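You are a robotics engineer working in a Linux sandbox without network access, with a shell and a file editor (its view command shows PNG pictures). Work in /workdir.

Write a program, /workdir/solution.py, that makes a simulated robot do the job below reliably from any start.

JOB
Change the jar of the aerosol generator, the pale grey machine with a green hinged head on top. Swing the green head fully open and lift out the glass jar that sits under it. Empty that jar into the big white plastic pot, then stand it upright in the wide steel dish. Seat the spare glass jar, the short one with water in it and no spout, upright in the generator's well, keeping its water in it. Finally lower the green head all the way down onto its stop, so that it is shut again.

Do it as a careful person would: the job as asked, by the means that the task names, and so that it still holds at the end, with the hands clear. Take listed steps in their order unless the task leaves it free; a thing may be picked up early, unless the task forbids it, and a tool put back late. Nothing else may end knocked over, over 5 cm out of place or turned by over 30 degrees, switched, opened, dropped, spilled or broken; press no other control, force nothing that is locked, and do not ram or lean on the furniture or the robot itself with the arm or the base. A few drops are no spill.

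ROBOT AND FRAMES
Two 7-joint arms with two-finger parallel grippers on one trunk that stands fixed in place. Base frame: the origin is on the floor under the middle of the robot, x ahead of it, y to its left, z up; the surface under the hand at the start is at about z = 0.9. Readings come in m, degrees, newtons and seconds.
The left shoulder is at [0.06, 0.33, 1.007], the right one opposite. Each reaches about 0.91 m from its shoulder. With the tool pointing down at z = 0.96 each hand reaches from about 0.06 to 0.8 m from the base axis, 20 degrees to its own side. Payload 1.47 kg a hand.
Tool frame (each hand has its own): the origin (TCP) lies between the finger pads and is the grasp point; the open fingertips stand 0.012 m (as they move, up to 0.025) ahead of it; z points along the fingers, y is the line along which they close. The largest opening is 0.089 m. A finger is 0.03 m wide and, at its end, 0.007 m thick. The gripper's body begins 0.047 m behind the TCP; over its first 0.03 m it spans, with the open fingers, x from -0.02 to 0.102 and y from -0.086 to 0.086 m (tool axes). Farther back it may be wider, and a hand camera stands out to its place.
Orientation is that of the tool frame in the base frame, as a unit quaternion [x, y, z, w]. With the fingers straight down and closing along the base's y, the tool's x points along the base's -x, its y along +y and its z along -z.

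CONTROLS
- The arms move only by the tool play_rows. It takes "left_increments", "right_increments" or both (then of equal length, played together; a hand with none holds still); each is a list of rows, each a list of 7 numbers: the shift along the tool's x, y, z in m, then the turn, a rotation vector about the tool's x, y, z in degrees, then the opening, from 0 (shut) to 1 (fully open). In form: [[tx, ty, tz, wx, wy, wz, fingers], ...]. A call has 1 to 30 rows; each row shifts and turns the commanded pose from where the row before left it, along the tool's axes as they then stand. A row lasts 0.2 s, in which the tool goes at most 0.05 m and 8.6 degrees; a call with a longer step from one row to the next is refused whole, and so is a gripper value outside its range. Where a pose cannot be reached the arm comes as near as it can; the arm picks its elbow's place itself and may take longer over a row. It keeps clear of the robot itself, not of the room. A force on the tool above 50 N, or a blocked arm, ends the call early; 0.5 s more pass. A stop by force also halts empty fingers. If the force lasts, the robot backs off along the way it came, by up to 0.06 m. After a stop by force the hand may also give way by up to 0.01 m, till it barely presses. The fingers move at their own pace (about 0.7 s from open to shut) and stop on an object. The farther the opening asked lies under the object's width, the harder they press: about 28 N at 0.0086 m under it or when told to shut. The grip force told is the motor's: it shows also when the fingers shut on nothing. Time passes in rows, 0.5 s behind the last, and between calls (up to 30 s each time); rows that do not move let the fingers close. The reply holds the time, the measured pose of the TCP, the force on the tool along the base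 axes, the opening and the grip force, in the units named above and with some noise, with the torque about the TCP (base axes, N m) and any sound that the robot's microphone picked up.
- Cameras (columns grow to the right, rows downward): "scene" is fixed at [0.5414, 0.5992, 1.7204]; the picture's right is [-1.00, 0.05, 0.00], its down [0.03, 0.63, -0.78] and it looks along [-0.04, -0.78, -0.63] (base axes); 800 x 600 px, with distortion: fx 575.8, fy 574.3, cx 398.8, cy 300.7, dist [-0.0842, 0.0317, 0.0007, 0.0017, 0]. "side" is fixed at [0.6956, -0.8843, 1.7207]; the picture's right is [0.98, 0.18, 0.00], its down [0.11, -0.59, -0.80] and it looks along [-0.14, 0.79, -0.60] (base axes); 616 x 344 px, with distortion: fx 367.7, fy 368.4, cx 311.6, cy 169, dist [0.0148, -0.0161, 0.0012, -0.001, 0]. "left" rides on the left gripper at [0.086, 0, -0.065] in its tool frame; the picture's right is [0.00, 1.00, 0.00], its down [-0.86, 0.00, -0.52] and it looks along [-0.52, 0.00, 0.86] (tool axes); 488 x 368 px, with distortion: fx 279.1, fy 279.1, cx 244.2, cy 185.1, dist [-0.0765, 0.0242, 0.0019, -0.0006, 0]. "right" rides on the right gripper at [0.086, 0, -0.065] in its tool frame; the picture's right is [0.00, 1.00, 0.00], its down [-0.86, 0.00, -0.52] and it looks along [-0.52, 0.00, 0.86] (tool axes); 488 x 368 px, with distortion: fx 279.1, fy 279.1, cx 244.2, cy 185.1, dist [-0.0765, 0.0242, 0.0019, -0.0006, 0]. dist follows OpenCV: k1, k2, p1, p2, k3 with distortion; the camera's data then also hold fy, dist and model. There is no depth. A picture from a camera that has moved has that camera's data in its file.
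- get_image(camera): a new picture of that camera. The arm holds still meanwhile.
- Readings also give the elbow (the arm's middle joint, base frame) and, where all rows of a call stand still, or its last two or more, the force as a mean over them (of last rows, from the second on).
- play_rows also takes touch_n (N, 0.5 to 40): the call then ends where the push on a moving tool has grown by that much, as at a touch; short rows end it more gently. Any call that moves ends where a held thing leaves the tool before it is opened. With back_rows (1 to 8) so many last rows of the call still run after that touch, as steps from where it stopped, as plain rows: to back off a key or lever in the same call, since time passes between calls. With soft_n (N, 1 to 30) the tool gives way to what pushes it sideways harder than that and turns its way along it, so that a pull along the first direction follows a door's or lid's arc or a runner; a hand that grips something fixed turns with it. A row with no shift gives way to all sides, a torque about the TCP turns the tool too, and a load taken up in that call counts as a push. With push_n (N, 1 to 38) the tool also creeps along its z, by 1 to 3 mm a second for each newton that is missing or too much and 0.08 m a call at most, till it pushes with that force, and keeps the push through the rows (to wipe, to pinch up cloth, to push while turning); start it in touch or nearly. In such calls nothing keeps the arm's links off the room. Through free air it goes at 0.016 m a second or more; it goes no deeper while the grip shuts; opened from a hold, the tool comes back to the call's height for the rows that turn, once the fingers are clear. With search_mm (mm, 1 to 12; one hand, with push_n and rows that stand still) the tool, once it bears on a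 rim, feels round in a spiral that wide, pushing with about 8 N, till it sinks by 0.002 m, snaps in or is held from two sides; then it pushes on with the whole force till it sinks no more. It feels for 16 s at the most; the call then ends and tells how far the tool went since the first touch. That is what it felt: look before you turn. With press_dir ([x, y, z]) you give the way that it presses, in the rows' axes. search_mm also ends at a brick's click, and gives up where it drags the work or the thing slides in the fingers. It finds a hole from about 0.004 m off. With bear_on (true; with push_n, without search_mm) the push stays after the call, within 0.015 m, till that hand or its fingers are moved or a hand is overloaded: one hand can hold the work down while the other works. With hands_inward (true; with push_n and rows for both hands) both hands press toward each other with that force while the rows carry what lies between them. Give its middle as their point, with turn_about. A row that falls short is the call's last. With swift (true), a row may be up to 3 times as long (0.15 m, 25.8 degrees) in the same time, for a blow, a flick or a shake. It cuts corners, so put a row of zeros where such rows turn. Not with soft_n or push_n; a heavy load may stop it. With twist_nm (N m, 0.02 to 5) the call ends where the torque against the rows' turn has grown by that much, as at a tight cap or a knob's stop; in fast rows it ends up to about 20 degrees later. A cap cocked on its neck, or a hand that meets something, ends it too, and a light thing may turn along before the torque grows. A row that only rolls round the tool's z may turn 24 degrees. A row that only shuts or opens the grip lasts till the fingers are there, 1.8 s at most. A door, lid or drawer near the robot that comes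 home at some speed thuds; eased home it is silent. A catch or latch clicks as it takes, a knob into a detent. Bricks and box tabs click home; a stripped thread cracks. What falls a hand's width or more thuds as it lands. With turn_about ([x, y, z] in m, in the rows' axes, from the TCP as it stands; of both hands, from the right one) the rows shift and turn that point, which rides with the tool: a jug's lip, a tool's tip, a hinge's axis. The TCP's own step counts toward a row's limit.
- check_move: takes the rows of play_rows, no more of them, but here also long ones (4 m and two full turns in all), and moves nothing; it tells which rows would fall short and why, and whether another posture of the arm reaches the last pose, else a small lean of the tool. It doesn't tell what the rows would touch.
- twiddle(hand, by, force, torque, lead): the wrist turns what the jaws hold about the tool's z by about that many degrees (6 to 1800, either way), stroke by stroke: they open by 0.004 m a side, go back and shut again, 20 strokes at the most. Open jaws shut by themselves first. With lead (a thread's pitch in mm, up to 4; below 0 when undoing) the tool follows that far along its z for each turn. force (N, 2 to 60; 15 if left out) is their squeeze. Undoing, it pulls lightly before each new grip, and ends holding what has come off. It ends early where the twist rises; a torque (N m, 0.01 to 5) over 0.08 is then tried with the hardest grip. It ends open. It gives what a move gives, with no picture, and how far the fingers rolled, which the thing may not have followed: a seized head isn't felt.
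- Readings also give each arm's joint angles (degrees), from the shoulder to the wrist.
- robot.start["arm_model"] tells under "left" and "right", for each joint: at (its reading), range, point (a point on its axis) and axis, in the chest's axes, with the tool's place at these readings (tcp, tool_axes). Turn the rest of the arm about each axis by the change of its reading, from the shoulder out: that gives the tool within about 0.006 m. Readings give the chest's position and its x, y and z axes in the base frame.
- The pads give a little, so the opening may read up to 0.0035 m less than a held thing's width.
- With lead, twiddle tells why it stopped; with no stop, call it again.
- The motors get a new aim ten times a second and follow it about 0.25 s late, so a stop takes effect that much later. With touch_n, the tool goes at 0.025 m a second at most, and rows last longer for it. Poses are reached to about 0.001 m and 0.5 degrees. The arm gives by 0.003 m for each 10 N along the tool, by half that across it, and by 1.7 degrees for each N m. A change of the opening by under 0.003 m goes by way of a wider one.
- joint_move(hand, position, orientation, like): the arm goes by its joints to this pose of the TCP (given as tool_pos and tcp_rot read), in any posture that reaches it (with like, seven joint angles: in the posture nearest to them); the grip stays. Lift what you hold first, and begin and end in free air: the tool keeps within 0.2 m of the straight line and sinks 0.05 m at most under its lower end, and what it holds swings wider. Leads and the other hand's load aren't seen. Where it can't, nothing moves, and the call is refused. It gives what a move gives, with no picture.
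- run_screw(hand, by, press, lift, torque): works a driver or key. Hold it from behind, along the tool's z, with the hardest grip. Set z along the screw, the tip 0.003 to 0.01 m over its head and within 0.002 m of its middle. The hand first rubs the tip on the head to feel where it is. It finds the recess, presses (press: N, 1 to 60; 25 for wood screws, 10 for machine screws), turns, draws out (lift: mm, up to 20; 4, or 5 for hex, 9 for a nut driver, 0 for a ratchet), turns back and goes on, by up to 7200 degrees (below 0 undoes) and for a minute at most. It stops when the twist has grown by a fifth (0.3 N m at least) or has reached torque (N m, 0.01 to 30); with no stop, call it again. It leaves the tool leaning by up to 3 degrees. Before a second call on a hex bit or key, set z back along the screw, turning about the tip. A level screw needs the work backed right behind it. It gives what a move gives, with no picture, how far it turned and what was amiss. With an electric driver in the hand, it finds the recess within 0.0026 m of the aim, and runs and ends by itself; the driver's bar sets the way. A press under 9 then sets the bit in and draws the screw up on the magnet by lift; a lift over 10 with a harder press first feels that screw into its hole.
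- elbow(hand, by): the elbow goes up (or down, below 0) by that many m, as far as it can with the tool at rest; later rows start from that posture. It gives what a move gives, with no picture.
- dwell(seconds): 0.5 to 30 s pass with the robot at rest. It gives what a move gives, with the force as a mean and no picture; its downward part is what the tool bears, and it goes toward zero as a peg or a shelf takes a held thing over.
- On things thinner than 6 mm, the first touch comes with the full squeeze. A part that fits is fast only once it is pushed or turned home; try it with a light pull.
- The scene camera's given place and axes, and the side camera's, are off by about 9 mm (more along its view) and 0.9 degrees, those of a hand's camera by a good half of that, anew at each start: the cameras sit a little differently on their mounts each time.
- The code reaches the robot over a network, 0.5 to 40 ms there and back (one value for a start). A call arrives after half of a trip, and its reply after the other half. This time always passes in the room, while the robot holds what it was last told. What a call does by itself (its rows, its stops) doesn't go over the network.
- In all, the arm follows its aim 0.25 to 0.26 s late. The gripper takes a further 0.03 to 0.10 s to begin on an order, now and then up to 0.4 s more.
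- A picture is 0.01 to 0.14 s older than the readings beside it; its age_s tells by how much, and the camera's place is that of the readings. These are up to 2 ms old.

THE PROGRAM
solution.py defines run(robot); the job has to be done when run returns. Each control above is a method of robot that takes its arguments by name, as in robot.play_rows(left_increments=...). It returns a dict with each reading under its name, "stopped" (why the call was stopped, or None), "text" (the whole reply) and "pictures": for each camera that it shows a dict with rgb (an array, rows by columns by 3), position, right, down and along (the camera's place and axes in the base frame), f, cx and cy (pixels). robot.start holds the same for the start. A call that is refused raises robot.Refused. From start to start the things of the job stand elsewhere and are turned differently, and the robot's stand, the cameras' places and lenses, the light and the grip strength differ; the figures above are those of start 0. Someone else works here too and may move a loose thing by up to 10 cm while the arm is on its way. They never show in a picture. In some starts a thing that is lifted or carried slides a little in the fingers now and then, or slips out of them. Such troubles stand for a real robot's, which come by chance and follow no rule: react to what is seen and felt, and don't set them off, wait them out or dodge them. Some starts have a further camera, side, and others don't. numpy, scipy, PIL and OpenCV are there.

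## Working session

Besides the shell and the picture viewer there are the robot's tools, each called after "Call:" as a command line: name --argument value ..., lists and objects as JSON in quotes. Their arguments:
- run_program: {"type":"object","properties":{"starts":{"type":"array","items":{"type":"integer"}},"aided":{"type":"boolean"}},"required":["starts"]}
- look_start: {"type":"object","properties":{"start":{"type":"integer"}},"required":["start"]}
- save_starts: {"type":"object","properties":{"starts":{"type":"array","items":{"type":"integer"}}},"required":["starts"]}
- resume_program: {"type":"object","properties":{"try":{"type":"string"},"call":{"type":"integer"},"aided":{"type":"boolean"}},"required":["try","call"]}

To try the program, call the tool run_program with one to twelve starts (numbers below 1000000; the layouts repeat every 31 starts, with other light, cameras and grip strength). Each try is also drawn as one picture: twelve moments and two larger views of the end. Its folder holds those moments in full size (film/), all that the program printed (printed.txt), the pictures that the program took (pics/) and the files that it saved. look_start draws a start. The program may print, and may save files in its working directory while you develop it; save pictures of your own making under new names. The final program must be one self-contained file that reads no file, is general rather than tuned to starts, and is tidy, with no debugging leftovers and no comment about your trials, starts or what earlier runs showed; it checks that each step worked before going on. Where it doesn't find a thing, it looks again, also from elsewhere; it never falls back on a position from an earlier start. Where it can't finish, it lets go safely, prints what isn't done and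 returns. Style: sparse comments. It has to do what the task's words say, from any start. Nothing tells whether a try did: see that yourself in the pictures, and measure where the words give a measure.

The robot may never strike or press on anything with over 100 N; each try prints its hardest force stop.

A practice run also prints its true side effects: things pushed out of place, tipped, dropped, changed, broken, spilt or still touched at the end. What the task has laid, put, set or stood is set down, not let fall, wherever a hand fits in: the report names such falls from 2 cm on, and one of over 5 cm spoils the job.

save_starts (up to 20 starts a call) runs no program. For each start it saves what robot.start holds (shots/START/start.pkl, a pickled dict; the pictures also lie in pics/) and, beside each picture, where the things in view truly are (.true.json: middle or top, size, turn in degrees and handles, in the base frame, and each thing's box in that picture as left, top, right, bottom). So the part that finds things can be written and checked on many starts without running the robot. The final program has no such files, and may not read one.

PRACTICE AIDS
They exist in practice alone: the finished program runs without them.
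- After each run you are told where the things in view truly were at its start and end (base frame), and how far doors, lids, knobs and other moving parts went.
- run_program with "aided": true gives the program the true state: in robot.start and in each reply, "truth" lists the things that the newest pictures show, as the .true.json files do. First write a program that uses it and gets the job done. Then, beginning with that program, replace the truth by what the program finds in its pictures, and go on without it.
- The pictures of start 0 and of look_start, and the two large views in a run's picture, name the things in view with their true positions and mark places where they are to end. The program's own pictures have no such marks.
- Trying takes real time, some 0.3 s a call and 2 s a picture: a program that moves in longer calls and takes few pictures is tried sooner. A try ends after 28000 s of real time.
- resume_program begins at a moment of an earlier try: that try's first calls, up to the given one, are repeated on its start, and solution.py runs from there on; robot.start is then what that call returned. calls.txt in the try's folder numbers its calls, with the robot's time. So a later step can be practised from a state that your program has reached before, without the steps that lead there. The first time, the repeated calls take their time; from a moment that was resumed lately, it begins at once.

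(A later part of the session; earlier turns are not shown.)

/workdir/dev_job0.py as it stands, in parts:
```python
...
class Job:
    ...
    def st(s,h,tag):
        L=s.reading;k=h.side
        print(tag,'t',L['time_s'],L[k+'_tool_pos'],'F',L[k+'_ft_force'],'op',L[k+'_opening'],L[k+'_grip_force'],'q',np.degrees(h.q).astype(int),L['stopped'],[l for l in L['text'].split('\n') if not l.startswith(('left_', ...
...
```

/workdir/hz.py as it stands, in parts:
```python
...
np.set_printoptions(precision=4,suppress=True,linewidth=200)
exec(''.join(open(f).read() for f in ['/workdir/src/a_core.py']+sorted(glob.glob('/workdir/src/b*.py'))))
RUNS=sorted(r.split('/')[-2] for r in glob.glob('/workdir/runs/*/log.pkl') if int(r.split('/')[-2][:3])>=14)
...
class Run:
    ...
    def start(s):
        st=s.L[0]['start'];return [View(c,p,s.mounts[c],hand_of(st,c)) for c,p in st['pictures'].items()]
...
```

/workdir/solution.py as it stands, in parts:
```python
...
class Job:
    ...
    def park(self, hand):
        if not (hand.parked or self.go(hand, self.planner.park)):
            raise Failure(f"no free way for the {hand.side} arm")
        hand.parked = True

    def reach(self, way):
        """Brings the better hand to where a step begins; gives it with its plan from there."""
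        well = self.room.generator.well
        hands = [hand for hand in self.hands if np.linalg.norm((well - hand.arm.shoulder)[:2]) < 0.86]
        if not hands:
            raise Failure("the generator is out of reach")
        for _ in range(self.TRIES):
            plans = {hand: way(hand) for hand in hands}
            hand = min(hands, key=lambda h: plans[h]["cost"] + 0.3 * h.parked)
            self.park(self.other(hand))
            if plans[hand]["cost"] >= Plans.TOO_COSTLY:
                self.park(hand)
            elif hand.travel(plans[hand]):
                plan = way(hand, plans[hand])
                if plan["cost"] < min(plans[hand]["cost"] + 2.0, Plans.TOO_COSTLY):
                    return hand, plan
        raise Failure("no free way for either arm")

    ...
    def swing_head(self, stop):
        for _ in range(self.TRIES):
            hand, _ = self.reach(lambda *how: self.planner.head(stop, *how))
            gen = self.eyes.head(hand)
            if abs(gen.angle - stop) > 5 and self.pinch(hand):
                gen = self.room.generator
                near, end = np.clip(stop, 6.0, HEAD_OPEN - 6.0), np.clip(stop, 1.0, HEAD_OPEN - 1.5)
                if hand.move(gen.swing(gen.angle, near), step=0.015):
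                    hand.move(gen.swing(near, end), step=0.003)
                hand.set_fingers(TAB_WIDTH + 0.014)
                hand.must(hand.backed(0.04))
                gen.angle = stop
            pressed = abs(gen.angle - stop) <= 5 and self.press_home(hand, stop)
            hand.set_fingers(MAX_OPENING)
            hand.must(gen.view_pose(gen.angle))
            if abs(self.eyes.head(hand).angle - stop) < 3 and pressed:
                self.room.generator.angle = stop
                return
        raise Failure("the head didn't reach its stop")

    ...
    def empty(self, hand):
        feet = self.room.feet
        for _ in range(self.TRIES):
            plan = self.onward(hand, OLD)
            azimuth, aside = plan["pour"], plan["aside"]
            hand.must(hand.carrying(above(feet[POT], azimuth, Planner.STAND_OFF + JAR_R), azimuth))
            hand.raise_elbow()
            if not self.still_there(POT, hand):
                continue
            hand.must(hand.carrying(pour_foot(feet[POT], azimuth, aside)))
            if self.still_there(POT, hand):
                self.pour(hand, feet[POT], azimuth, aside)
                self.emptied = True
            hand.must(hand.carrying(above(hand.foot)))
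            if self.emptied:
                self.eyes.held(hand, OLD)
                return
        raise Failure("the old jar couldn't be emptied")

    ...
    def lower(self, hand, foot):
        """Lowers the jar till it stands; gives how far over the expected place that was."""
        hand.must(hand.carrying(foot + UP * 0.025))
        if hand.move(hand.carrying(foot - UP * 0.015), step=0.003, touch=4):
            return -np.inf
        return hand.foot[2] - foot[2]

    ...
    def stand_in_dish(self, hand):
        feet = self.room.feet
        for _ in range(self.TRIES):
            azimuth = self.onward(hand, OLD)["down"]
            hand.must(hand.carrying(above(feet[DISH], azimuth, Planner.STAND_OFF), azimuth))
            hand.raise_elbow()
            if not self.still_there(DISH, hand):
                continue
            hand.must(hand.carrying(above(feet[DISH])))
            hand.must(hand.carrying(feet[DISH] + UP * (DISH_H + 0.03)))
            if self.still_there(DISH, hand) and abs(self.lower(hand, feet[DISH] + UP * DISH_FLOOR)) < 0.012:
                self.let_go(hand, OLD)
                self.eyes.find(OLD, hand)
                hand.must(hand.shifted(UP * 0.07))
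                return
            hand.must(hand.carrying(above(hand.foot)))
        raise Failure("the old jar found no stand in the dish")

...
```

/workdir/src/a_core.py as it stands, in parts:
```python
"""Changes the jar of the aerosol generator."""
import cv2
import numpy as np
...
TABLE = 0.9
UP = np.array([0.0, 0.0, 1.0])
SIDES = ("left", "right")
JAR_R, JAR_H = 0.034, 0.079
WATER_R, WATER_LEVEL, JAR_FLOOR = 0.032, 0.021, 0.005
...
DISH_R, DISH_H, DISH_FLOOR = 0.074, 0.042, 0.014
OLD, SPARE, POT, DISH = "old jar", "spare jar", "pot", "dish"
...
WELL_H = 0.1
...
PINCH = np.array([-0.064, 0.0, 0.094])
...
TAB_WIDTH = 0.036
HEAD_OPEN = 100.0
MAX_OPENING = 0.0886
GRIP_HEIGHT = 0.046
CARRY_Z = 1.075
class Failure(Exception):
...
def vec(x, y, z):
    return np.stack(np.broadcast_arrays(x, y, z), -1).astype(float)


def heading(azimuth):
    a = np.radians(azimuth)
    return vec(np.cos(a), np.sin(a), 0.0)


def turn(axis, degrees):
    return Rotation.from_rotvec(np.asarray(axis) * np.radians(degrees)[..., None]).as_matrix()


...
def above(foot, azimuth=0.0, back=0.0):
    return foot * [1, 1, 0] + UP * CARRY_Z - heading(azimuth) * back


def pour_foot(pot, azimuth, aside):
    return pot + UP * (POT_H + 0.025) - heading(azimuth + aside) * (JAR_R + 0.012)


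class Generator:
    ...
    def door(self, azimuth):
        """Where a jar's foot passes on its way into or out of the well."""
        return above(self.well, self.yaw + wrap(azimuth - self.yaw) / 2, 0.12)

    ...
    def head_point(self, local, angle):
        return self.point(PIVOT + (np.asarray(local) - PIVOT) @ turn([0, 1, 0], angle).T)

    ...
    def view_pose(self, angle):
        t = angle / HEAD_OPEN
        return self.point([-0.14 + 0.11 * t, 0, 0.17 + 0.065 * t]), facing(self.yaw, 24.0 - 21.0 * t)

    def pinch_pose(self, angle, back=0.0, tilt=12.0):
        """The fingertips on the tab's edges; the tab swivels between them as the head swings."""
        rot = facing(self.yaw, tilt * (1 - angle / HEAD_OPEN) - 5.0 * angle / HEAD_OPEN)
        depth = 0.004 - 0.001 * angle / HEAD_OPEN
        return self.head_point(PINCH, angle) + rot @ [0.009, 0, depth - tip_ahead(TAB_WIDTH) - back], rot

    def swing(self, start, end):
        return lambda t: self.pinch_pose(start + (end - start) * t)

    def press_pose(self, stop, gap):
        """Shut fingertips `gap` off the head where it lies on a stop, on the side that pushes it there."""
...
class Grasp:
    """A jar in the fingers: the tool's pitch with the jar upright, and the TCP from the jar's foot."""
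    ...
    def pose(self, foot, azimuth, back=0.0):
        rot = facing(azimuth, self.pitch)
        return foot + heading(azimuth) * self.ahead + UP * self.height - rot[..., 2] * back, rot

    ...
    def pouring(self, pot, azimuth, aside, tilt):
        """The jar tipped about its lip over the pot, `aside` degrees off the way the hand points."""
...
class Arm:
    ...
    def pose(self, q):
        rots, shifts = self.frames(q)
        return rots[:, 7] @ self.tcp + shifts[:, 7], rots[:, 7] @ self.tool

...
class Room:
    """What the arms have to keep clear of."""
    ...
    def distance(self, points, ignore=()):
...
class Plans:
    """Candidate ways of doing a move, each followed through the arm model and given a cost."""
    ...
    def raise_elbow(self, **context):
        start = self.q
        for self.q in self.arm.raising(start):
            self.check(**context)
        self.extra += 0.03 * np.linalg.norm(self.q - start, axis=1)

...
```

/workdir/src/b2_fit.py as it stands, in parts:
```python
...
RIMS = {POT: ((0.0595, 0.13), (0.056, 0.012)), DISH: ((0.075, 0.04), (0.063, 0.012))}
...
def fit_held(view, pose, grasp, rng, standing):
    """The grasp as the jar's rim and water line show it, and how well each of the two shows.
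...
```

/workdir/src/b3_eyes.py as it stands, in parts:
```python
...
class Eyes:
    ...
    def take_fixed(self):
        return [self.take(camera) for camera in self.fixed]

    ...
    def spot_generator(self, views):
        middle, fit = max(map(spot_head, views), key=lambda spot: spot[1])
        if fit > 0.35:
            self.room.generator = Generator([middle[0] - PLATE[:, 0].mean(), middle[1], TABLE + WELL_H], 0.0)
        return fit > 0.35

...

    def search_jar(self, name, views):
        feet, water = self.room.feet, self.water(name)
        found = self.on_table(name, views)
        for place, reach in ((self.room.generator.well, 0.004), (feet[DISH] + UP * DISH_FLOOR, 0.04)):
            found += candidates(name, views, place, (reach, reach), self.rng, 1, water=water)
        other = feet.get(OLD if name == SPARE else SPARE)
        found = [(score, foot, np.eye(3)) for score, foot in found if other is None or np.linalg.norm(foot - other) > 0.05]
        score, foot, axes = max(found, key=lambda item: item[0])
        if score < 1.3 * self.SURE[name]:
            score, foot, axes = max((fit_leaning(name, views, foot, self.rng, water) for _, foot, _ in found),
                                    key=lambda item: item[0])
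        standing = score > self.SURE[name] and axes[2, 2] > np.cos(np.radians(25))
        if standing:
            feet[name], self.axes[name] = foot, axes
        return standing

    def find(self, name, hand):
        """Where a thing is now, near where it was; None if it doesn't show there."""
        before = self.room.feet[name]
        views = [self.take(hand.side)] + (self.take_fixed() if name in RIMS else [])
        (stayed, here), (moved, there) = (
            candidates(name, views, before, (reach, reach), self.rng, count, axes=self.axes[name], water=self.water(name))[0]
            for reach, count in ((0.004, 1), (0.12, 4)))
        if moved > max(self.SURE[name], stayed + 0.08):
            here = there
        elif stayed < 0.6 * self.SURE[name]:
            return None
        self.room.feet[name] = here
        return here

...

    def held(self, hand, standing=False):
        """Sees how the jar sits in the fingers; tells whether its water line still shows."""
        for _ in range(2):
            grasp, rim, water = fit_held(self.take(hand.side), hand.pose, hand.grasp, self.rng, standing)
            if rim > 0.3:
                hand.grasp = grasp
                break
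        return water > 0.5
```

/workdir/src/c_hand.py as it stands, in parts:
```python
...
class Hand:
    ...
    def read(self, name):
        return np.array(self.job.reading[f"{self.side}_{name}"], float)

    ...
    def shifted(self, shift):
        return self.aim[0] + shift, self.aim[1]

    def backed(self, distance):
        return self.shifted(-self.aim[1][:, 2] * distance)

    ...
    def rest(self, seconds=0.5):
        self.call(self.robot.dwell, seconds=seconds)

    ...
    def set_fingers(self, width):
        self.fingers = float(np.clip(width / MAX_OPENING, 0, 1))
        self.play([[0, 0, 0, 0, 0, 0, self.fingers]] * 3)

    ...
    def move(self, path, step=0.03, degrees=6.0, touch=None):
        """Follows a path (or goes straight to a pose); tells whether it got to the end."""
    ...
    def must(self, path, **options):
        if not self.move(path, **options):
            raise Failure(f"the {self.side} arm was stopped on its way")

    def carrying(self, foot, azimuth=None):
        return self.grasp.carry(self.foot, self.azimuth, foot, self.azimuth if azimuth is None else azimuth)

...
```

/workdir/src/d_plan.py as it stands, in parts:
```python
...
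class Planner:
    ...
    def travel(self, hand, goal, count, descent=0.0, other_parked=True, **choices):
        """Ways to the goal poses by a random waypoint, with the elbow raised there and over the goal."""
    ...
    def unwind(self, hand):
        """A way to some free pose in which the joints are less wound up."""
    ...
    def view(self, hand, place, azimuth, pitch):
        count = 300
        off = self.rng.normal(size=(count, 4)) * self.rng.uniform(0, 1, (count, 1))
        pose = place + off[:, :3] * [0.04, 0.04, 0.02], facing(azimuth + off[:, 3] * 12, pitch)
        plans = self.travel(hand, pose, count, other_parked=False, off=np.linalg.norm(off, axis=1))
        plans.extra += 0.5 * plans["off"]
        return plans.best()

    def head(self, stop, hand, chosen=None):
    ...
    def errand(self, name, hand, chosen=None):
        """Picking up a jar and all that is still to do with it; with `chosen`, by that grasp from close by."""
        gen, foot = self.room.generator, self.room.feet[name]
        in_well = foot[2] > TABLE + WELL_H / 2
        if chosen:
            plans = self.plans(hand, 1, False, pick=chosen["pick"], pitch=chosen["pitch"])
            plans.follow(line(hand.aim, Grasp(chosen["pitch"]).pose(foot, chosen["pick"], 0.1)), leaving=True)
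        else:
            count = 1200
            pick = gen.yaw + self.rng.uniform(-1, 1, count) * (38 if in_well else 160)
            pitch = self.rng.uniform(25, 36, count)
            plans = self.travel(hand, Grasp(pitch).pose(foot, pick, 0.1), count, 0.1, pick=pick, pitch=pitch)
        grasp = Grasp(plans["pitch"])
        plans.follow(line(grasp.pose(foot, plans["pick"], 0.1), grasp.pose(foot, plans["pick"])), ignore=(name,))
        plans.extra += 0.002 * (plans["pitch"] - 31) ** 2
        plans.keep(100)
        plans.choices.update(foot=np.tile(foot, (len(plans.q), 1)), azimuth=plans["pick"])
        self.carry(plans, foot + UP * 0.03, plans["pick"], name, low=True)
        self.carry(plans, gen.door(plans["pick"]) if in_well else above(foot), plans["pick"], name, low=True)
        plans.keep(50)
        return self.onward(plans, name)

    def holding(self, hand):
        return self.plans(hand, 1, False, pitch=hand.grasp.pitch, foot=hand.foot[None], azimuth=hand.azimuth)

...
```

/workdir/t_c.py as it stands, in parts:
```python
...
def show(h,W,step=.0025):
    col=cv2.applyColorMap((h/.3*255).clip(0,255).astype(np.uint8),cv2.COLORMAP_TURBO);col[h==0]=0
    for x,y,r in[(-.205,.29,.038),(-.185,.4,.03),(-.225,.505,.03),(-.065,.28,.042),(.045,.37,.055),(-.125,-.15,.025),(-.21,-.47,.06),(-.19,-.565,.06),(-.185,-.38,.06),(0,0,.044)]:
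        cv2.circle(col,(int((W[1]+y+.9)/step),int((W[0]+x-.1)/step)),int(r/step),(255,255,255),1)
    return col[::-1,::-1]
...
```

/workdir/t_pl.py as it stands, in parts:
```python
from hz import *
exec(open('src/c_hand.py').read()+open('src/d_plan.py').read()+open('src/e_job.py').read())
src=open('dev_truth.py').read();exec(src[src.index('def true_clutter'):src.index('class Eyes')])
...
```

```bash
cd /workdir && python - <<'EOF'
s=open('src/b3_eyes.py').read()
a=s.index("    def held(self, hand, standing=False):")
s=s[:a]+'''    def held(self, hand, view=None, standing=False):
        """Sees how the jar sits in the fingers."""
        grasp, rim, _ = fit_held(view or self.take(hand.side), hand.pose, hand.grasp, self.rng, standing)
        if rim > 0.3:
            hand.grasp = grasp

    def shows_water(self, hand):
        return fit_held(self.take(hand.side), hand.pose, hand.grasp, self.rng, False)[2] > 0.55
'''
s=s.replace('''        views = [self.take(hand.side)] + (self.take_fixed() if name in RIMS else [])
''','''        views = [self.take(hand.side)]
        if hand.grasp:
            self.held(hand, views[0])
            views += self.take_fixed()
''')
s=s.replace('''        other = feet.get(OLD if name == SPARE else SPARE)
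        found = [(score, foot, np.eye(3)) for score, foot in found if other is None or np.linalg.norm(foot - other) > 0.05]
        score, foot, axes = max(found, key=lambda item: item[0])
''','''        found = [(score, foot, np.eye(3)) for score, foot in found if self.vacant(foot, name)]
        if not found:
            return False
        score, foot, axes = max(found, key=lambda item: item[0])
''')
s=s.replace('''    def search_jar(self, name, views):''','''    def vacant(self, foot, name):
        if self.room.clutter is None:
            return foot[2] < TABLE + WELL_H / 2
        return self.room.distance((foot + UP * 0.06)[None], (name, "head"))[0] > 0.015

    def search_jar(self, name, views):''')
open('src/b3_eyes.py','w').write(s)

s=open('src/a_core.py').read()
s=s.replace('''def pour_foot(''','''def in_well(foot):
    return foot[2] > TABLE + WELL_H / 2


def pour_foot(''')
open('src/a_core.py','w').write(s)
s=open('src/b3_eyes.py').read()
s=s.replace("return foot[2] < TABLE + WELL_H / 2","return not in_well(foot)")
open('src/b3_eyes.py','w').write(s)

s=open('src/d_plan.py').read()
s=s.replace('''        in_well = foot[2] > TABLE + WELL_H / 2
''','''        near = (name, DISH) if np.linalg.norm(foot - self.room.feet[DISH]) < DISH_R else (name,)
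''').replace("(38 if in_well else 160)","(38 if in_well(foot) else 160)").replace("if in_well else above","if in_well(foot) else above")
s=s.replace('''grasp.pose(foot, plans["pick"])), ignore=(name,))''','''grasp.pose(foot, plans["pick"])), ignore=near)''')
open('src/d_plan.py','w').write(s)
EOF
cat > src/e_job.py <<'EOF'


# ---------------------------------------------------------------- the job

class Job:
    TRIES = 4
    # Where a hand looks from: place from the well (y to the hand's own side), height, azimuth, pitch.
    VIEWS = ((-0.5, 0.42, 1.28, -5, 40), (-0.3, 0.3, 1.28, -40, 55), (-0.46, 0.16, 1.28, 25, 48),
             (-0.44, 0.05, 1.18, 5, 15))

    def __init__(self, robot):
        self.robot, self.reading = robot, robot.start
        self.rng = np.random.default_rng(0)
        self.room = Room()
        self.hands = [Hand(self, side) for side in SIDES]
        self.planner = Planner(self)
        self.eyes = Eyes(self)
        self.jar, self.emptied = OLD, False

    def other(self, hand):
        return self.hands[1 - self.hands.index(hand)]

    def park(self, hand):
        for _ in range(self.TRIES):
            if hand.parked:
                return
            plan = self.planner.park(hand)
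            hand.parked = plan["cost"] < Plans.TOO_COSTLY and hand.travel(plan)
            if not hand.parked:
                plan = self.planner.unwind(hand)
                if plan["worst"][:3].max() < 1:
                    hand.travel(plan)
        if not hand.parked:
            raise Failure(f"no free way for the {hand.side} arm")

    def park_both(self):
        for hand in sorted(self.hands, key=lambda h: -abs(h.aim[0][1])):
            self.park(hand)

    def reach(self, way):
        """Brings the better hand to where a step begins; gives it with its plan from there."""
        well = self.room.generator.well
        hands = [hand for hand in self.hands if np.linalg.norm((well - hand.arm.shoulder)[:2]) < 0.86]
        if not hands:
            raise Failure("the generator is out of reach")
        for _ in range(self.TRIES):
            plans = {hand: way(hand) for hand in hands}
            hand = min(hands, key=lambda h: plans[h]["cost"] + 0.3 * h.parked)
            self.park(self.other(hand))
            if plans[hand]["cost"] >= Plans.TOO_COSTLY:
                self.park(hand)
            elif hand.travel(plans[hand]):
                plan = way(hand, plans[hand])
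                if plan["cost"] < min(plans[hand]["cost"] + 2.0, Plans.TOO_COSTLY):
                    return hand, plan
        raise Failure("no free way for either arm")

    def look_round(self):
        self.park_both()
        views, well = self.eyes.take_fixed(), self.room.generator.well
        for hand in self.hands:
            middle = hand.arm.shoulder[1]
            sign = np.sign(middle)
            for x, y, z, azimuth, pitch in self.VIEWS:
                place = vec(max(well[0] + x, 0.29), np.clip(well[1] + sign * y, middle - 0.38, middle + 0.38), z)
                plan = self.planner.view(hand, place, sign * azimuth, pitch)
                if plan["cost"] < Plans.TOO_COSTLY and hand.travel(plan):
                    views.append(self.eyes.take(hand.side))
            self.park(hand)
        return views

    def survey(self, jar):
        if not any(self.eyes.survey(self.look_round(), jar) for _ in range(2)):
            raise Failure(f"the generator, the pot, the dish and the {jar} aren't all standing in view")

    def get_bearings(self):
        if not self.eyes.spot_generator(self.eyes.start_views):
            self.park_both()
            if not self.eyes.spot_generator([self.eyes.take(camera) for camera in self.eyes.mounts]):
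                raise Failure("the generator isn't in view")
        self.survey(SPARE)

    def see_head(self, hand):
        for _ in range(2):
            if self.eyes.head(hand):
                return self.room.generator
            hand.must(hand.backed(0.04))
        raise Failure("the generator's head isn't in view")

    def swing_head(self, stop):
        for _ in range(self.TRIES):
            hand, _ = self.reach(lambda *how: self.planner.head(stop, *how))
            if abs(self.see_head(hand).angle - stop) > 5 and self.pinch(hand):
                gen = self.room.generator
                near, end = np.clip(stop, 6.0, HEAD_OPEN - 6.0), np.clip(stop, 1.0, HEAD_OPEN - 1.5)
                if hand.move(gen.swing(gen.angle, near), step=0.015):
                    hand.move(gen.swing(near, end), step=0.003)
                hand.set_fingers(TAB_WIDTH + 0.014)
                hand.must(hand.backed(0.04))
                gen.angle = stop
            gen = self.room.generator
            pressed = abs(gen.angle - stop) <= 5 and self.press_home(hand, stop)
            hand.set_fingers(MAX_OPENING)
            hand.must(gen.view_pose(gen.angle))
            if abs(self.see_head(hand).angle - stop) < 3 and pressed:
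                self.room.generator.angle = stop
                return
        raise Failure("the head didn't reach its stop")

    def pinch(self, hand):
        gen = self.room.generator
        hand.must(gen.pinch_pose(gen.angle, 0.05))
        gen = self.see_head(hand)
        hand.set_fingers(TAB_WIDTH + 0.02)
        hand.must(gen.pinch_pose(gen.angle, 0.025))
        hand.move(gen.pinch_pose(gen.angle), step=0.004, touch=8)
        if np.linalg.norm(hand.pose[0] - gen.pinch_pose(gen.angle)[0]) < 0.005:
            hand.set_fingers(TAB_WIDTH - 0.005)
            if hand.opening > TAB_WIDTH - 0.003:
                return True
            hand.set_fingers(TAB_WIDTH + 0.02)
        hand.must(hand.backed(0.04))
        return False

    def press_home(self, hand, stop):
        gen = self.room.generator
        hand.set_fingers(0.0)
        if stop < HEAD_OPEN:
            hand.must(hand.shifted(UP * 0.03))
        hand.must(gen.press_pose(stop, 0.02))
        if hand.move(gen.press_pose(stop, 0.008), touch=5):
            hand.move(gen.press_pose(stop, -0.006), step=0.0007, touch=5)
        off = np.linalg.norm(hand.pose[0] - gen.press_pose(stop, 0.0)[0])
        hand.must(gen.press_pose(stop, 0.025))
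        return off < 0.005

    def take(self):
        for _ in range(self.TRIES):
            hand, plan = self.reach(lambda *how: self.planner.errand(self.jar, *how))
            if self.close_in(hand, plan):
                return hand
        raise Failure(f"the {self.jar} couldn't be gripped")

    def look_for_jar(self, hand):
        """The jar's foot as seen from the empty hand; where it doesn't show, all is surveyed anew."""
        foot = self.eyes.find(self.jar, hand)
        if foot is None:
            self.withdraw(hand)
            self.survey(self.jar)
        return foot

    def withdraw(self, hand):
        """Takes an open hand away from a jar that may be standing at its fingers."""
        gap = (self.room.feet[self.jar] + UP * GRIP_HEIGHT - hand.aim[0]) @ hand.aim[1][:, 2]
        if gap < 0.09:
            hand.must(hand.backed(min(0.1 - gap, 0.1)))
        hand.must(hand.shifted(UP * 0.06))

    def close_in(self, hand, plan):
        grasp, azimuth = Grasp(plan["pitch"]), plan["pick"]
        for _ in range(2 * self.TRIES):
            foot = self.look_for_jar(hand)
            if foot is None:
                return False
            p, rot = grasp.pose(foot, azimuth)
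            off = rot.T @ (p - hand.aim[0])
            if np.hypot(off[0], off[1]) > 0.007:
                if off[2] < 0.09:
                    hand.must(hand.backed(min(0.1 - off[2], 0.06)))
                if self.planner.errand(self.jar, hand, plan)["cost"] > min(plan["cost"] + 2.0, Plans.TOO_COSTLY):
                    hand.must(hand.shifted(UP * 0.08))
                    return False
                hand.must(grasp.pose(foot, azimuth, 0.1))
            elif off[2] > 0.07:
                hand.must(grasp.pose(foot, azimuth, 0.05))
            elif not hand.move((p, rot), touch=5):
                hand.must(hand.backed(0.06))
            else:
                hand.set_fingers(2 * JAR_R - 0.013)
                if abs(hand.opening - 2 * JAR_R) < 0.004:
                    hand.grasp = grasp
                    self.eyes.held(hand, standing=True)
                    return True
                hand.set_fingers(MAX_OPENING)
                hand.must(hand.backed(0.1))
        return False

    def lift(self, hand):
        """Lifts the jar clear; tells whether it is still held low enough to be carried."""
        foot = hand.foot
        hand.must(hand.carrying(foot + UP * 0.03), step=0.01)
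        hand.must(hand.carrying(self.room.generator.door(hand.azimuth) if in_well(foot) else above(foot)), step=0.02)
        self.eyes.held(hand)
        return hand.grasp.height < GRIP_HEIGHT + 0.016

    def planned(self, hand, way, *arguments):
        for _ in range(self.TRIES):
            plan = way(self.planner.holding(hand), *arguments)
            if plan["cost"] < Plans.TOO_COSTLY:
                return plan
        raise Failure(f"no free way on with the {self.jar}")

    def still_there(self, name, hand):
        before, now = self.room.feet[name], self.eyes.find(name, hand)
        return now is not None and np.linalg.norm(now - before) < 0.025

    def empty(self, hand):
        feet = self.room.feet
        for _ in range(self.TRIES):
            plan = self.planned(hand, self.planner.onward, OLD)
            azimuth, aside = plan["pour"], plan["aside"]
            hand.must(hand.carrying(above(feet[POT], azimuth, Planner.STAND_OFF + JAR_R), azimuth))
            hand.raise_elbow()
            if not self.still_there(POT, hand):
                continue
            hand.must(hand.carrying(pour_foot(feet[POT], azimuth, aside)))
            poured = self.still_there(POT, hand)
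            if poured:
                self.pour(hand, feet[POT], azimuth, aside)
            hand.must(hand.carrying(above(hand.foot)))
            if poured and not self.eyes.shows_water(hand):
                self.emptied, hand.grasp.level = True, JAR_FLOOR
                return
        raise Failure("the old jar couldn't be emptied")

    def pour(self, hand, pot, azimuth, aside):
        def tipping(a, b):
            return lambda t: hand.grasp.pouring(pot, azimuth, aside, a + (b - a) * t)

        hand.must(tipping(0, 45))
        hand.must(tipping(45, Planner.POUR_TILT), degrees=2.5)
        hand.rest(3.0)
        hand.must(tipping(Planner.POUR_TILT, 0))

    def bring_near(self, hand, place):
        azimuth = self.planned(hand, self.planner.set_down, place, self.jar)["down"]
        hand.must(hand.carrying(above(place, azimuth, Planner.STAND_OFF), azimuth))
        hand.raise_elbow()

    def lower(self, hand, foot):
        """Lowers the jar till it stands; gives how far over the expected place that was."""
        hand.must(hand.carrying(foot + UP * 0.025))
        if hand.move(hand.carrying(foot - UP * 0.015), step=0.003, touch=4):
            return -np.inf
        return hand.foot[2] - foot[2]

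    def let_go(self, hand, height):
        self.room.feet[self.jar], hand.grasp = vec(*hand.foot[:2], height), None
        self.eyes.axes[self.jar] = np.eye(3)
        hand.set_fingers(MAX_OPENING)
        hand.must(hand.backed(0.1))

    def stand_in_dish(self, hand):
        feet = self.room.feet
        self.eyes.held(hand)
        for _ in range(self.TRIES):
            self.bring_near(hand, feet[DISH] + UP * DISH_FLOOR)
            if not self.still_there(DISH, hand):
                continue
            hand.must(hand.carrying(above(feet[DISH])))
            hand.must(hand.carrying(feet[DISH] + UP * (DISH_H + 0.03)))
            if self.still_there(DISH, hand) and abs(self.lower(hand, feet[DISH] + UP * DISH_FLOOR)) < 0.012:
                return self.let_go(hand, TABLE + DISH_FLOOR)
            hand.must(hand.carrying(above(hand.foot)))
        raise Failure("the old jar found no stand in the dish")

    def seat(self, hand):
        azimuth = self.planned(hand, self.planner.seat, self.jar)["seat"]
        hand.must(hand.carrying(self.room.generator.door(azimuth), azimuth))
        hand.raise_elbow()
        for _ in range(self.TRIES):
            self.eyes.held(hand)
            well = self.eyes.well(hand)
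            hand.must(hand.carrying(well + UP * 0.03))
            self.eyes.held(hand)
            if abs(self.lower(hand, well)) < 0.007:
                return self.let_go(hand, well[2])
            hand.must(hand.carrying(well + UP * 0.03))
            hand.must(hand.carrying(self.room.generator.door(azimuth)))
        raise Failure(f"the {self.jar} didn't go into the well")

    def put_back(self, hand):
        foot = self.room.feet[self.jar]
        if in_well(foot):
            return self.seat(hand)
        if np.linalg.norm((hand.foot - foot)[:2]) > 0.03:
            self.bring_near(hand, foot)
        hand.must(hand.carrying(above(foot)))
        self.lower(hand, foot)
        self.let_go(hand, foot[2])

    def in_place(self):
        feet = self.room.feet
        if self.eyes.axes[self.jar][2, 2] < np.cos(np.radians(6)):
            return False
        if self.jar == SPARE:
            return np.linalg.norm(feet[SPARE] - self.room.generator.well) < 0.008
        return self.emptied and np.linalg.norm(feet[OLD] - feet[DISH] - UP * DISH_FLOOR) < 0.03

    def handle(self, jar):
        self.jar = jar
        for _ in range(self.TRIES):
            hand = self.take()
            try:
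                if not self.lift(hand):
                    self.put_back(hand)
                elif jar == SPARE:
                    self.seat(hand)
                else:
                    if not self.emptied:
                        self.empty(hand)
                    self.stand_in_dish(hand)
                if self.look_for_jar(hand) is not None:
                    self.withdraw(hand)
            except Slipped:
                hand.set_fingers(MAX_OPENING)
                if hand.aim[0][2] < CARRY_Z + 0.025:
                    hand.move(hand.backed(0.1))
                self.survey(jar)
            if self.in_place():
                return
        raise Failure(f"the {jar} didn't get to its place")

    def stand_down(self):
        """Puts back what is held and takes the hands away, as far as that still goes."""
        for hand in self.hands:
            if hand.grasp:
                with suppress(Failure, Slipped, self.robot.Refused):
                    self.put_back(hand)
            if hand.grasp:
                with suppress(Slipped, self.robot.Refused):
                    hand.move(hand.shifted(UP * (TABLE - 0.01 - hand.foot[2])), step=0.004, touch=4)
            if hand.fingers < 1:
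                hand.grasp = None
                with suppress(self.robot.Refused):
                    hand.set_fingers(MAX_OPENING)
                    hand.move(hand.backed(0.08))
        with suppress(Failure, self.robot.Refused):
            self.park_both()


def run(robot):
    job = Job(robot)
    steps = [("find the things", job.get_bearings),
             ("open the head", lambda: job.swing_head(HEAD_OPEN)),
             ("empty the old jar and stand it in the dish", lambda: job.handle(OLD)),
             ("seat the spare jar", lambda: job.handle(SPARE)),
             ("shut the head", lambda: job.swing_head(0.0))]
    try:
        while steps:
            steps[0][1]()
            del steps[0]
    except (Failure, robot.Refused) as reason:
        print(f"Stopped: {reason}. Not done: {'; '.join(name for name, _ in steps)}.")
    job.stand_down()
EOF
sed -i 's/^import cv2$/from contextlib import suppress\n\nimport cv2/' src/a_core.py
cat > dev_wrap.py <<'EOF'

import pickle,time,sys
np.set_printoptions(precision=4,suppress=True,linewidth=200)
NAMES={POT:'waste water pot',DISH:'steel parts dish',SPARE:'spare jar',OLD:'generator jar'}
def stack():
    f=sys._getframe(2);n=[]
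    while f:
        if f.f_code.co_name not in('run','<lambda>','<genexpr>','call','play','must','<module>','_run_code','_run_module_code','run_path','_run_module_as_main','w','f'): n.append(f.f_code.co_name)
        f=f.f_back
    return '.'.join(n[::-1])
class Spy:
    def __init__(s,r):
        s.r=r;s.start=r.start;s.Refused=r.Refused;s.T={};s.log=[];s.last=r.start;s.job=None;s.n=0;s.upd(r.start)
        s.log.append(dict(tag='start',start={k:v for k,v in r.start.items()},truth=dict(s.T)))
    def upd(s,r):
        for t in r.get('truth',[]):
            o=s.T.get(t['name'])
            held=s.job and any(h.grasp for h in s.job.hands) and 'jar' in t['name']
            if o and 'centre' in t and t['name'] not in('generator head','memory card') and not held and np.linalg.norm(np.subtract(t['centre'],o['centre']))>.004 and not('jar' in t['name'] and o.get('held')):
                print('!! MOVED',t['name'],o['centre'],t['centre'],t.get('tilt'),'t',s.last['time_s'],'call',s.n)
            s.T[t['name']]=dict(t,held=bool(held))
    def foot(s,n):
        t=s.T.get(NAMES[n])
        return np.array(t['centre'][:2]+[t['centre'][2]-JAR_H/2+.0005 if 'jar' in n else TABLE]) if t else np.full(3,np.nan)
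    def get_image(s,camera):
        r=s.r.get_image(camera=camera);s.n+=1;s.upd(r);g=[h.grasp for h in s.job.hands if h.grasp]
        s.log.append(dict(tag=stack(),n=s.n,cam=camera,pic=r['pictures'][camera],truth=dict(s.T),seen=[t['name'] for t in r.get('truth',[])],reading={k:v for k,v in s.last.items() if k not in('pictures','truth','arm_model')},grasp=g and dict(vars(g[0])),
            feet=dict(s.job.room.feet),gen=s.job.room.generator and dict(vars(s.job.room.generator)),jar=s.job.jar,emptied=s.job.emptied))
        return r
    def __getattr__(s,name):
        def f(**k):
            r=getattr(s.r,name)(**k);s.n+=1
            if 'time_s' in r: s.last=r
            s.upd(r)
            extra=[l for l in r['text'].split('\n') if l and not l.startswith(('left_','right_','time_s','chest','left joints','right joints')) and l!=r['stopped'] and not(name=='elbow' and 'out of reach' in l)]
            if (r['stopped'] and 'as much as was asked' not in r['stopped']) or [e for e in extra if 'as much as was' not in e and 'press_home' not in stack()]:
                side='left' if 'left_increments' in k or k.get('hand')=='left' else 'right';st=r['stopped'] or ''
                print(' *',s.n,stack(),'t',r['time_s'],side[0],r[side+'_tool_pos'],'op',r[side+'_opening'],'TOUCH' if 'as much as was asked' in st else st[:75],[e[:90] for e in extra if 'as much as was' not in e])
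            return r
        return f
def spy_method(cls,name,show):
    o=getattr(cls,name)
    def w(self,*a,**k):
        r=o(self,*a,**k);show(self,r,*a);return r
    setattr(cls,name,w)
def pl(b): return '%.1f %s %s'%(b['cost'],b['worst'].round(1).tolist(),' '.join('%s%d'%(k[:3],b[k]) for k in('pitch','pick','pour','aside','down','seat') if k in b))
def mm(v): return (np.asarray(v)*1e3).round(1).tolist()
def big(v,lim): return np.abs(v).max()>lim
spy_method(Job,'reach',lambda j,r,*a:r[1]['cost']>2.5 and print('reach',j.robot.n,r[0].side,pl(r[1])))
spy_method(Job,'planned',lambda j,r,*a:r['cost']>2.5 and print('onward',j.robot.n,pl(r)))
spy_method(Job,'pinch',lambda j,r,h:(not r or abs(h.read('ft_force')).max()>5) and print('  pinch',j.robot.n,r,h.opening,h.read('ft_force')))
spy_method(Job,'press_home',lambda j,r,h,st:r or print('  press',j.robot.n,r))
spy_method(Job,'lower',lambda j,r,*a:abs(r)>.003 and print('  lower',j.robot.n,'%.1f mm'%(r*1000)))
spy_method(Job,'look_round',lambda j,r,*a:sum(v.hand is not None for v in r)<8 and print('  views',[v.camera[0] for v in r]))
spy_method(Planner,'unwind',lambda j,r,*a:print('  UNWIND',j.job.robot.n,pl(r)))
def true_gen(s):
    t=s.T.get('well of the generator');h=s.T.get('generator head')
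    return Generator(t['top'] if t else [np.nan]*3,0,h['now'] if h else np.nan)
def d_survey(e,r,views,jar):
    s=e.job.robot;o={n[:3]:f-s.foot(n) for n,f in e.room.feet.items()};o['gen']=e.room.generator.well-true_gen(s).well
    if not r or jar!=e.job.jar and big(list(o.values()),.003) or s.n>100: print('  survey',s.n,r,{k:mm(v) for k,v in o.items()},'tilt',s.T.get(NAMES[jar],{}).get('tilt'),round(np.degrees(np.arccos(min(1,e.axes[jar][2,2])))))
spy_method(Eyes,'survey',d_survey)
def d_find(e,r,n,h):
    s=e.job.robot
    if r is None or big(r-s.foot(n),.004 if n in RIMS else .0025): print('  find',s.n,n,r is not None and mm(r-s.foot(n)))
spy_method(Eyes,'find',d_find)
def d_head(e,r,h):
    s=e.job.robot;t=true_gen(s)
    d=r and r.head_point(PINCH,r.angle)-t.head_point(PINCH,t.angle)
    if r is None or big(d,.0025): print('  head',s.n,r and mm(d),r and round(r.angle,1),t.angle)
spy_method(Eyes,'head',d_head)
def held_err(e,h):
    s=e.job.robot;t=s.T.get(NAMES[e.job.jar]);g=h.grasp
    if not t: return np.zeros(3),0,0
    p,rot=h.pose;az=h.azimuth;tilt=np.degrees(np.arctan2(-rot[2,2],rot[:,2]@heading(az)))-g.pitch
    return p-turn(heading(az+90),tilt)@(g.ahead*heading(az)+(g.height-.0393)*UP)-t['centre'],tilt,t['tilt']
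def d_held(e,r,h,*a):
    d,tilt,tt=held_err(e,h)
    if big(d,.0025) or abs(abs(tilt)-tt)>3 or abs(h.grasp.height-GRIP_HEIGHT)>.008 and not getattr(e,'told',0): print('  held',e.job.robot.n,mm(d),'h %.0f tilt %.0f/%d'%(h.grasp.height*1e3,tilt,tt));e.told=1
spy_method(Eyes,'held',d_held)
spy_method(Eyes,'well',lambda e,r,h:big(r-true_gen(e.job.robot).well,.0017) and print('  well',e.job.robot.n,mm(r-true_gen(e.job.robot).well)))
_init=Job.__init__
def init(j,r): _init(j,r);r.job=j
Job.__init__=init
_run=run
def run(robot):
    s=Spy(robot);t=time.process_time()
    try: _run(s)
    finally:
        pickle.dump(s.log,open('log.pkl','wb'));pickle.dump(s.job.eyes.mounts,open('mounts.pkl','wb'));print('cpu %.0f'%(time.process_time()-t),'pics',len(s.log))
EOF
cat > bf.sh <<'EOF'
cd /workdir; cat src/a_core.py src/b1_view.py src/b2_fit.py src/b3_eyes.py src/c_hand.py src/d_plan.py src/e_job.py > solution.py
EOF
cat > bt.sh <<'EOF'
cd /workdir; sh bf.sh; cat dev_wrap.py "$@" >> solution.py
EOF
sh bt.sh; python -c "
exec(open('solution.py').read())"
```

```text
(no output)
```

Call:
run_program --starts '[0,13,29,22]' --aided true

```text
start 0: the program ran to its end; ended at 510 s after 280 calls; force stops 0; side effects: none; picture: runs/017_start0/film.png
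truly, at the start (base frame, m): generator head middle [0.774, -0.09, 1.091], turned to -0.0 degrees (shut 0.0, open 100.0); generator jar middle [0.755, -0.09, 1.039], turned -90.0 degrees; waste water pot middle [0.399, -0.399, 0.965], turned -18.0 degrees; steel parts dish middle [0.34, -0.035, 0.921], turned 130.0 degrees; spare jar middle [0.45, 0.122, 0.939], turned -6.0 degrees; well of the generator top [0.755, -0.09, 1.0], turned -90.0 degrees
truly, at the end (base frame, m): generator head middle [0.774, -0.09, 1.091], turned to -0.0 degrees (shut 0.0, open 100.0); generator jar middle [0.341, -0.035, 0.953], turned -12.0 degrees; waste water pot middle [0.399, -0.399, 0.965], turned -18.0 degrees; steel parts dish middle [0.34, -0.035, 0.921], turned 130.0 degrees; spare jar middle [0.755, -0.087, 1.039], turned -87.0 degrees; well of the generator top [0.755, -0.09, 1.0], turned -90.0 degrees
truly, parts that move: generator head turns from 0 (shut) to 100 (open) degrees: -0 at the start, -0 to 100 on the way, -0 at the end; cleaner spray trigger turns from 0 (shut) to 20 (open) degrees: -0 at the start, -0 to -0 on the way, -0 at the end; generator switch turns from -12 (shut) to 12 (open) degrees: -12 at the start, -12 to -12 on the way, -12 at the end; lab oven heat dial turns from 0 (shut) to 270 (open) degrees: 0 at the start, 0 to 0 on the way, 0 at the end; lab oven door turns from 0 (shut) to 110 (open) degrees: 0 at the start, 0 to 0 on the way, 0 at the end; fan speed dial turns from -120 (shut) to 120 (open) degrees: -120 at the start, -120 to -120 on the way, -120 at the end; fan switch turns from -12 (shut) to 12 (open) degrees: -12 at the start, -12 to -12 on the way, -12 at the end
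  held 93 [-0.3, 0.1, 3.5] h 46 tilt -0/0
  held 96 [-0.8, -0.4, 2.7] h 46 tilt -1/0
  held 99 [0.4, 0.0, 3.4] h 46 tilt 1/1
  held 103 [-0.1, -0.9, 2.9] h 47 tilt -1/0
  held 116 [0.2, -0.4, 3.3] h 47 tilt -0/0
  held 121 [-0.1, -0.4, 2.7] h 47 tilt 0/1
  find 129 old jar [10.7, -27.5, 0.0]
  find 137 old jar False
  survey 192 True {'old': [0.9, -0.5, -0.9], 'pot': [0.0, -0.1, -0.9], 'dis': [1.0, -0.2, -0.9], 'spa': [1.5, -1.0, 1.6], 'gen': [0.8, -0.7, -0.9]} tilt 0 0
  find 198 old jar [-0.2, 4.5, -0.9]
  held 207 [0.1, -0.2, -2.6] h 47 tilt -0/0
  find 223 old jar [-0.3, 3.0, 0.0]
cpu 118 pics 67

start 13: the program ran to its end; ended at 503 s after 273 calls; force stops 0; side effects: none; picture: runs/017_start13/film.png
truly, at the start (base frame, m): generator head middle [0.724, 0.11, 1.091], turned to -0.0 degrees (shut 0.0, open 100.0); generator jar middle [0.705, 0.11, 1.039], turned -90.0 degrees; waste water pot middle [0.23, -0.03, 0.965], turned 102.0 degrees; steel parts dish middle [0.225, 0.299, 0.921], turned -90.0 degrees; spare jar middle [0.318, 0.125, 0.939], turned -122.0 degrees; well of the generator top [0.705, 0.11, 1.0], turned -90.0 degrees; absolute filter middle [0.495, -0.36, 0.95], turned -86.0 degrees; clogged filter middle [0.52, -0.27, 0.95], turned -77.0 degrees; coarse filter middle [0.515, -0.455, 0.95], turned -99.0 degrees; memory card middle [0.48, -0.18, 0.902], turned -78.0 degrees; fan speed dial middle [0.648, -0.262, 0.962], turned to -120.0 degrees (shut -120.0, open 120.0); memory card middle [0.57, -0.165, 0.902], turned -107.0 degrees
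truly, at the end (base frame, m): generator head middle [0.724, 0.11, 1.091], turned to -0.0 degrees (shut 0.0, open 100.0); generator jar middle [0.228, 0.3, 0.953], turned 139.0 degrees; waste water pot middle [0.23, -0.03, 0.965], turned 102.0 degrees; steel parts dish middle [0.225, 0.299, 0.921], turned -90.0 degrees; spare jar middle [0.707, 0.109, 1.039], turned -65.0 degrees; well of the generator top [0.705, 0.11, 1.0], turned -90.0 degrees
truly, parts that move: generator head turns from 0 (shut) to 100 (open) degrees: -0 at the start, -0 to 100 on the way, -0 at the end; fan speed dial turns from -120 (shut) to 120 (open) degrees: -120 at the start, -120 to -120 on the way, -120 at the end; cleaner spray trigger turns from 0 (shut) to 20 (open) degrees: -0 at the start, -0 to -0 on the way, -0 at the end; lab balance side door slides from 0 (shut) to 108 (open) mm: 0 at the start, 0 to 0 on the way, 0 at the end; lab balance tare button slides from 0 (shut) to 2 (open) mm: -0 at the start, -0 to -0 on the way, -0 at the end; generator switch turns from -12 (shut) to 12 (open) degrees: -12 at the start, -12 to -12 on the way, -12 at the end; fan switch turns from -12 (shut) to 12 (open) degrees: -12 at the start, -12 to -12 on the way, -12 at the end
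  held 121 [1.4, 2.7, 1.8] h 46 tilt -0/0
 * 143 handle.lift.move t 280.5 l [0.3196, 0.1293, 1.0772] op 0.0549 stopped in row 9 (left hand): the held thing left the tool; the commanded p []
  survey 199 True {'old': [1.8, 0.9, 0.0], 'pot': [0.1, -0.6, -0.9], 'dis': [0.3, 0.3, -0.9], 'spa': [0.6, 0.2, -0.9], 'gen': [2.1, 0.0, -0.9]} tilt 0 0
  lower 222 14.5 mm
  lower 231 13.8 mm
cpu 109 pics 63

start 29: the program ran to its end; ended at 333 s after 190 calls; force stops 0; side effects: none; picture: runs/017_start29/film.png
truly, at the start (base frame, m): generator head middle [0.824, 0.11, 1.091], turned to -0.0 degrees (shut 0.0, open 100.0); generator jar middle [0.805, 0.11, 1.039], turned -90.0 degrees; waste water pot middle [0.414, -0.163, 0.965], turned -14.0 degrees; steel parts dish middle [0.343, 0.236, 0.921], turned -100.0 degrees; spare jar middle [0.678, 0.295, 0.939], turned 13.0 degrees; well of the generator top [0.805, 0.11, 1.0], turned -90.0 degrees; absolute filter middle [0.595, -0.36, 0.95], turned -86.0 degrees; clogged filter middle [0.62, -0.27, 0.95], turned -77.0 degrees; coarse filter middle [0.615, -0.455, 0.95], turned -99.0 degrees; memory card middle [0.58, -0.18, 0.902], turned -78.0 degrees
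truly, at the end (base frame, m): generator head middle [0.824, 0.11, 1.091], turned to -0.0 degrees (shut 0.0, open 100.0); generator jar middle [0.345, 0.236, 0.953], turned -41.0 degrees; waste water pot middle [0.414, -0.163, 0.965], turned -14.0 degrees; steel parts dish middle [0.343, 0.236, 0.921], turned -100.0 degrees; spare jar middle [0.807, 0.11, 1.039], turned -6.0 degrees; well of the generator top [0.805, 0.11, 1.0], turned -90.0 degrees
truly, parts that move: generator head turns from 0 (shut) to 100 (open) degrees: -0 at the start, -0 to 100 on the way, -0 at the end; cleaner spray trigger turns from 0 (shut) to 20 (open) degrees: -0 at the start, -0 to -0 on the way, -0 at the end; fan speed dial turns from -120 (shut) to 120 (open) degrees: -120 at the start, -120 to -120 on the way, -120 at the end; fan switch turns from -12 (shut) to 12 (open) degrees: -12 at the start, -12 to -12 on the way, -12 at the end; generator switch turns from -12 (shut) to 12 (open) degrees: -12 at the start, -12 to -12 on the way, -12 at the end
  find 133 old jar [1.6, 3.5, 0.0]
cpu 66 pics 44

start 22: the program ran to its end; ended at 337 s after 186 calls; force stops 0; side effects: none; picture: runs/017_start22/film.png
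truly, at the start (base frame, m): generator head middle [0.724, -0.34, 1.091], turned to -0.0 degrees (shut 0.0, open 100.0); generator jar middle [0.705, -0.34, 1.039], turned -90.0 degrees; waste water pot middle [0.329, -0.556, 0.965], turned -162.0 degrees; steel parts dish middle [0.323, -0.278, 0.921], turned 117.0 degrees; spare jar middle [0.254, -0.056, 0.939], turned 53.0 degrees; well of the generator top [0.705, -0.34, 1.0], turned -90.0 degrees; lab oven heat dial middle [0.509, 0.475, 0.972], turned to 0.0 degrees (shut 0.0, open 270.0); lab oven door middle [0.527, 0.631, 1.255], turned to 0.0 degrees (shut 0.0, open 110.0); stirring spoon middle [0.54, 0.31, 0.907], turned -83.0 degrees; weighing dish middle [0.48, 0.165, 0.912], turned -90.0 degrees
truly, at the end (base frame, m): generator head middle [0.724, -0.34, 1.091], turned to -0.0 degrees (shut 0.0, open 100.0); generator jar middle [0.321, -0.274, 0.953], turned -154.0 degrees; waste water pot middle [0.329, -0.556, 0.965], turned -162.0 degrees; steel parts dish middle [0.323, -0.278, 0.921], turned 117.0 degrees; spare jar middle [0.704, -0.342, 1.039], turned -45.0 degrees; well of the generator top [0.705, -0.34, 1.0], turned -90.0 degrees; lab oven door middle [0.527, 0.631, 1.255], turned to 0.0 degrees (shut 0.0, open 110.0)
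truly, parts that move: generator head turns from 0 (shut) to 100 (open) degrees: -0 at the start, -0 to 100 on the way, -0 at the end; lab oven heat dial turns from 0 (shut) to 270 (open) degrees: 0 at the start, 0 to 0 on the way, 0 at the end; lab oven door turns from 0 (shut) to 110 (open) degrees: 0 at the start, 0 to 0 on the way, 0 at the end; cleaner spray trigger turns from 0 (shut) to 20 (open) degrees: -0 at the start, -0 to -0 on the way, -0 at the end; fan speed dial turns from -120 (shut) to 120 (open) degrees: -120 at the start, -120 to -120 on the way, -120 at the end; fan switch turns from -12 (shut) to 12 (open) degrees: -12 at the start, -12 to -12 on the way, -12 at the end; generator switch turns from -12 (shut) to 12 (open) degrees: -12 at the start, -12 to -12 on the way, -12 at the end
  held 121 [0.3, -2.7, 0.7] h 46 tilt -8/0
  lower 126 3.2 mm
  lower 153 3.0 mm
  find 156 spare jar [3.3, 1.8, -0.5]
cpu 67 pics 44
```

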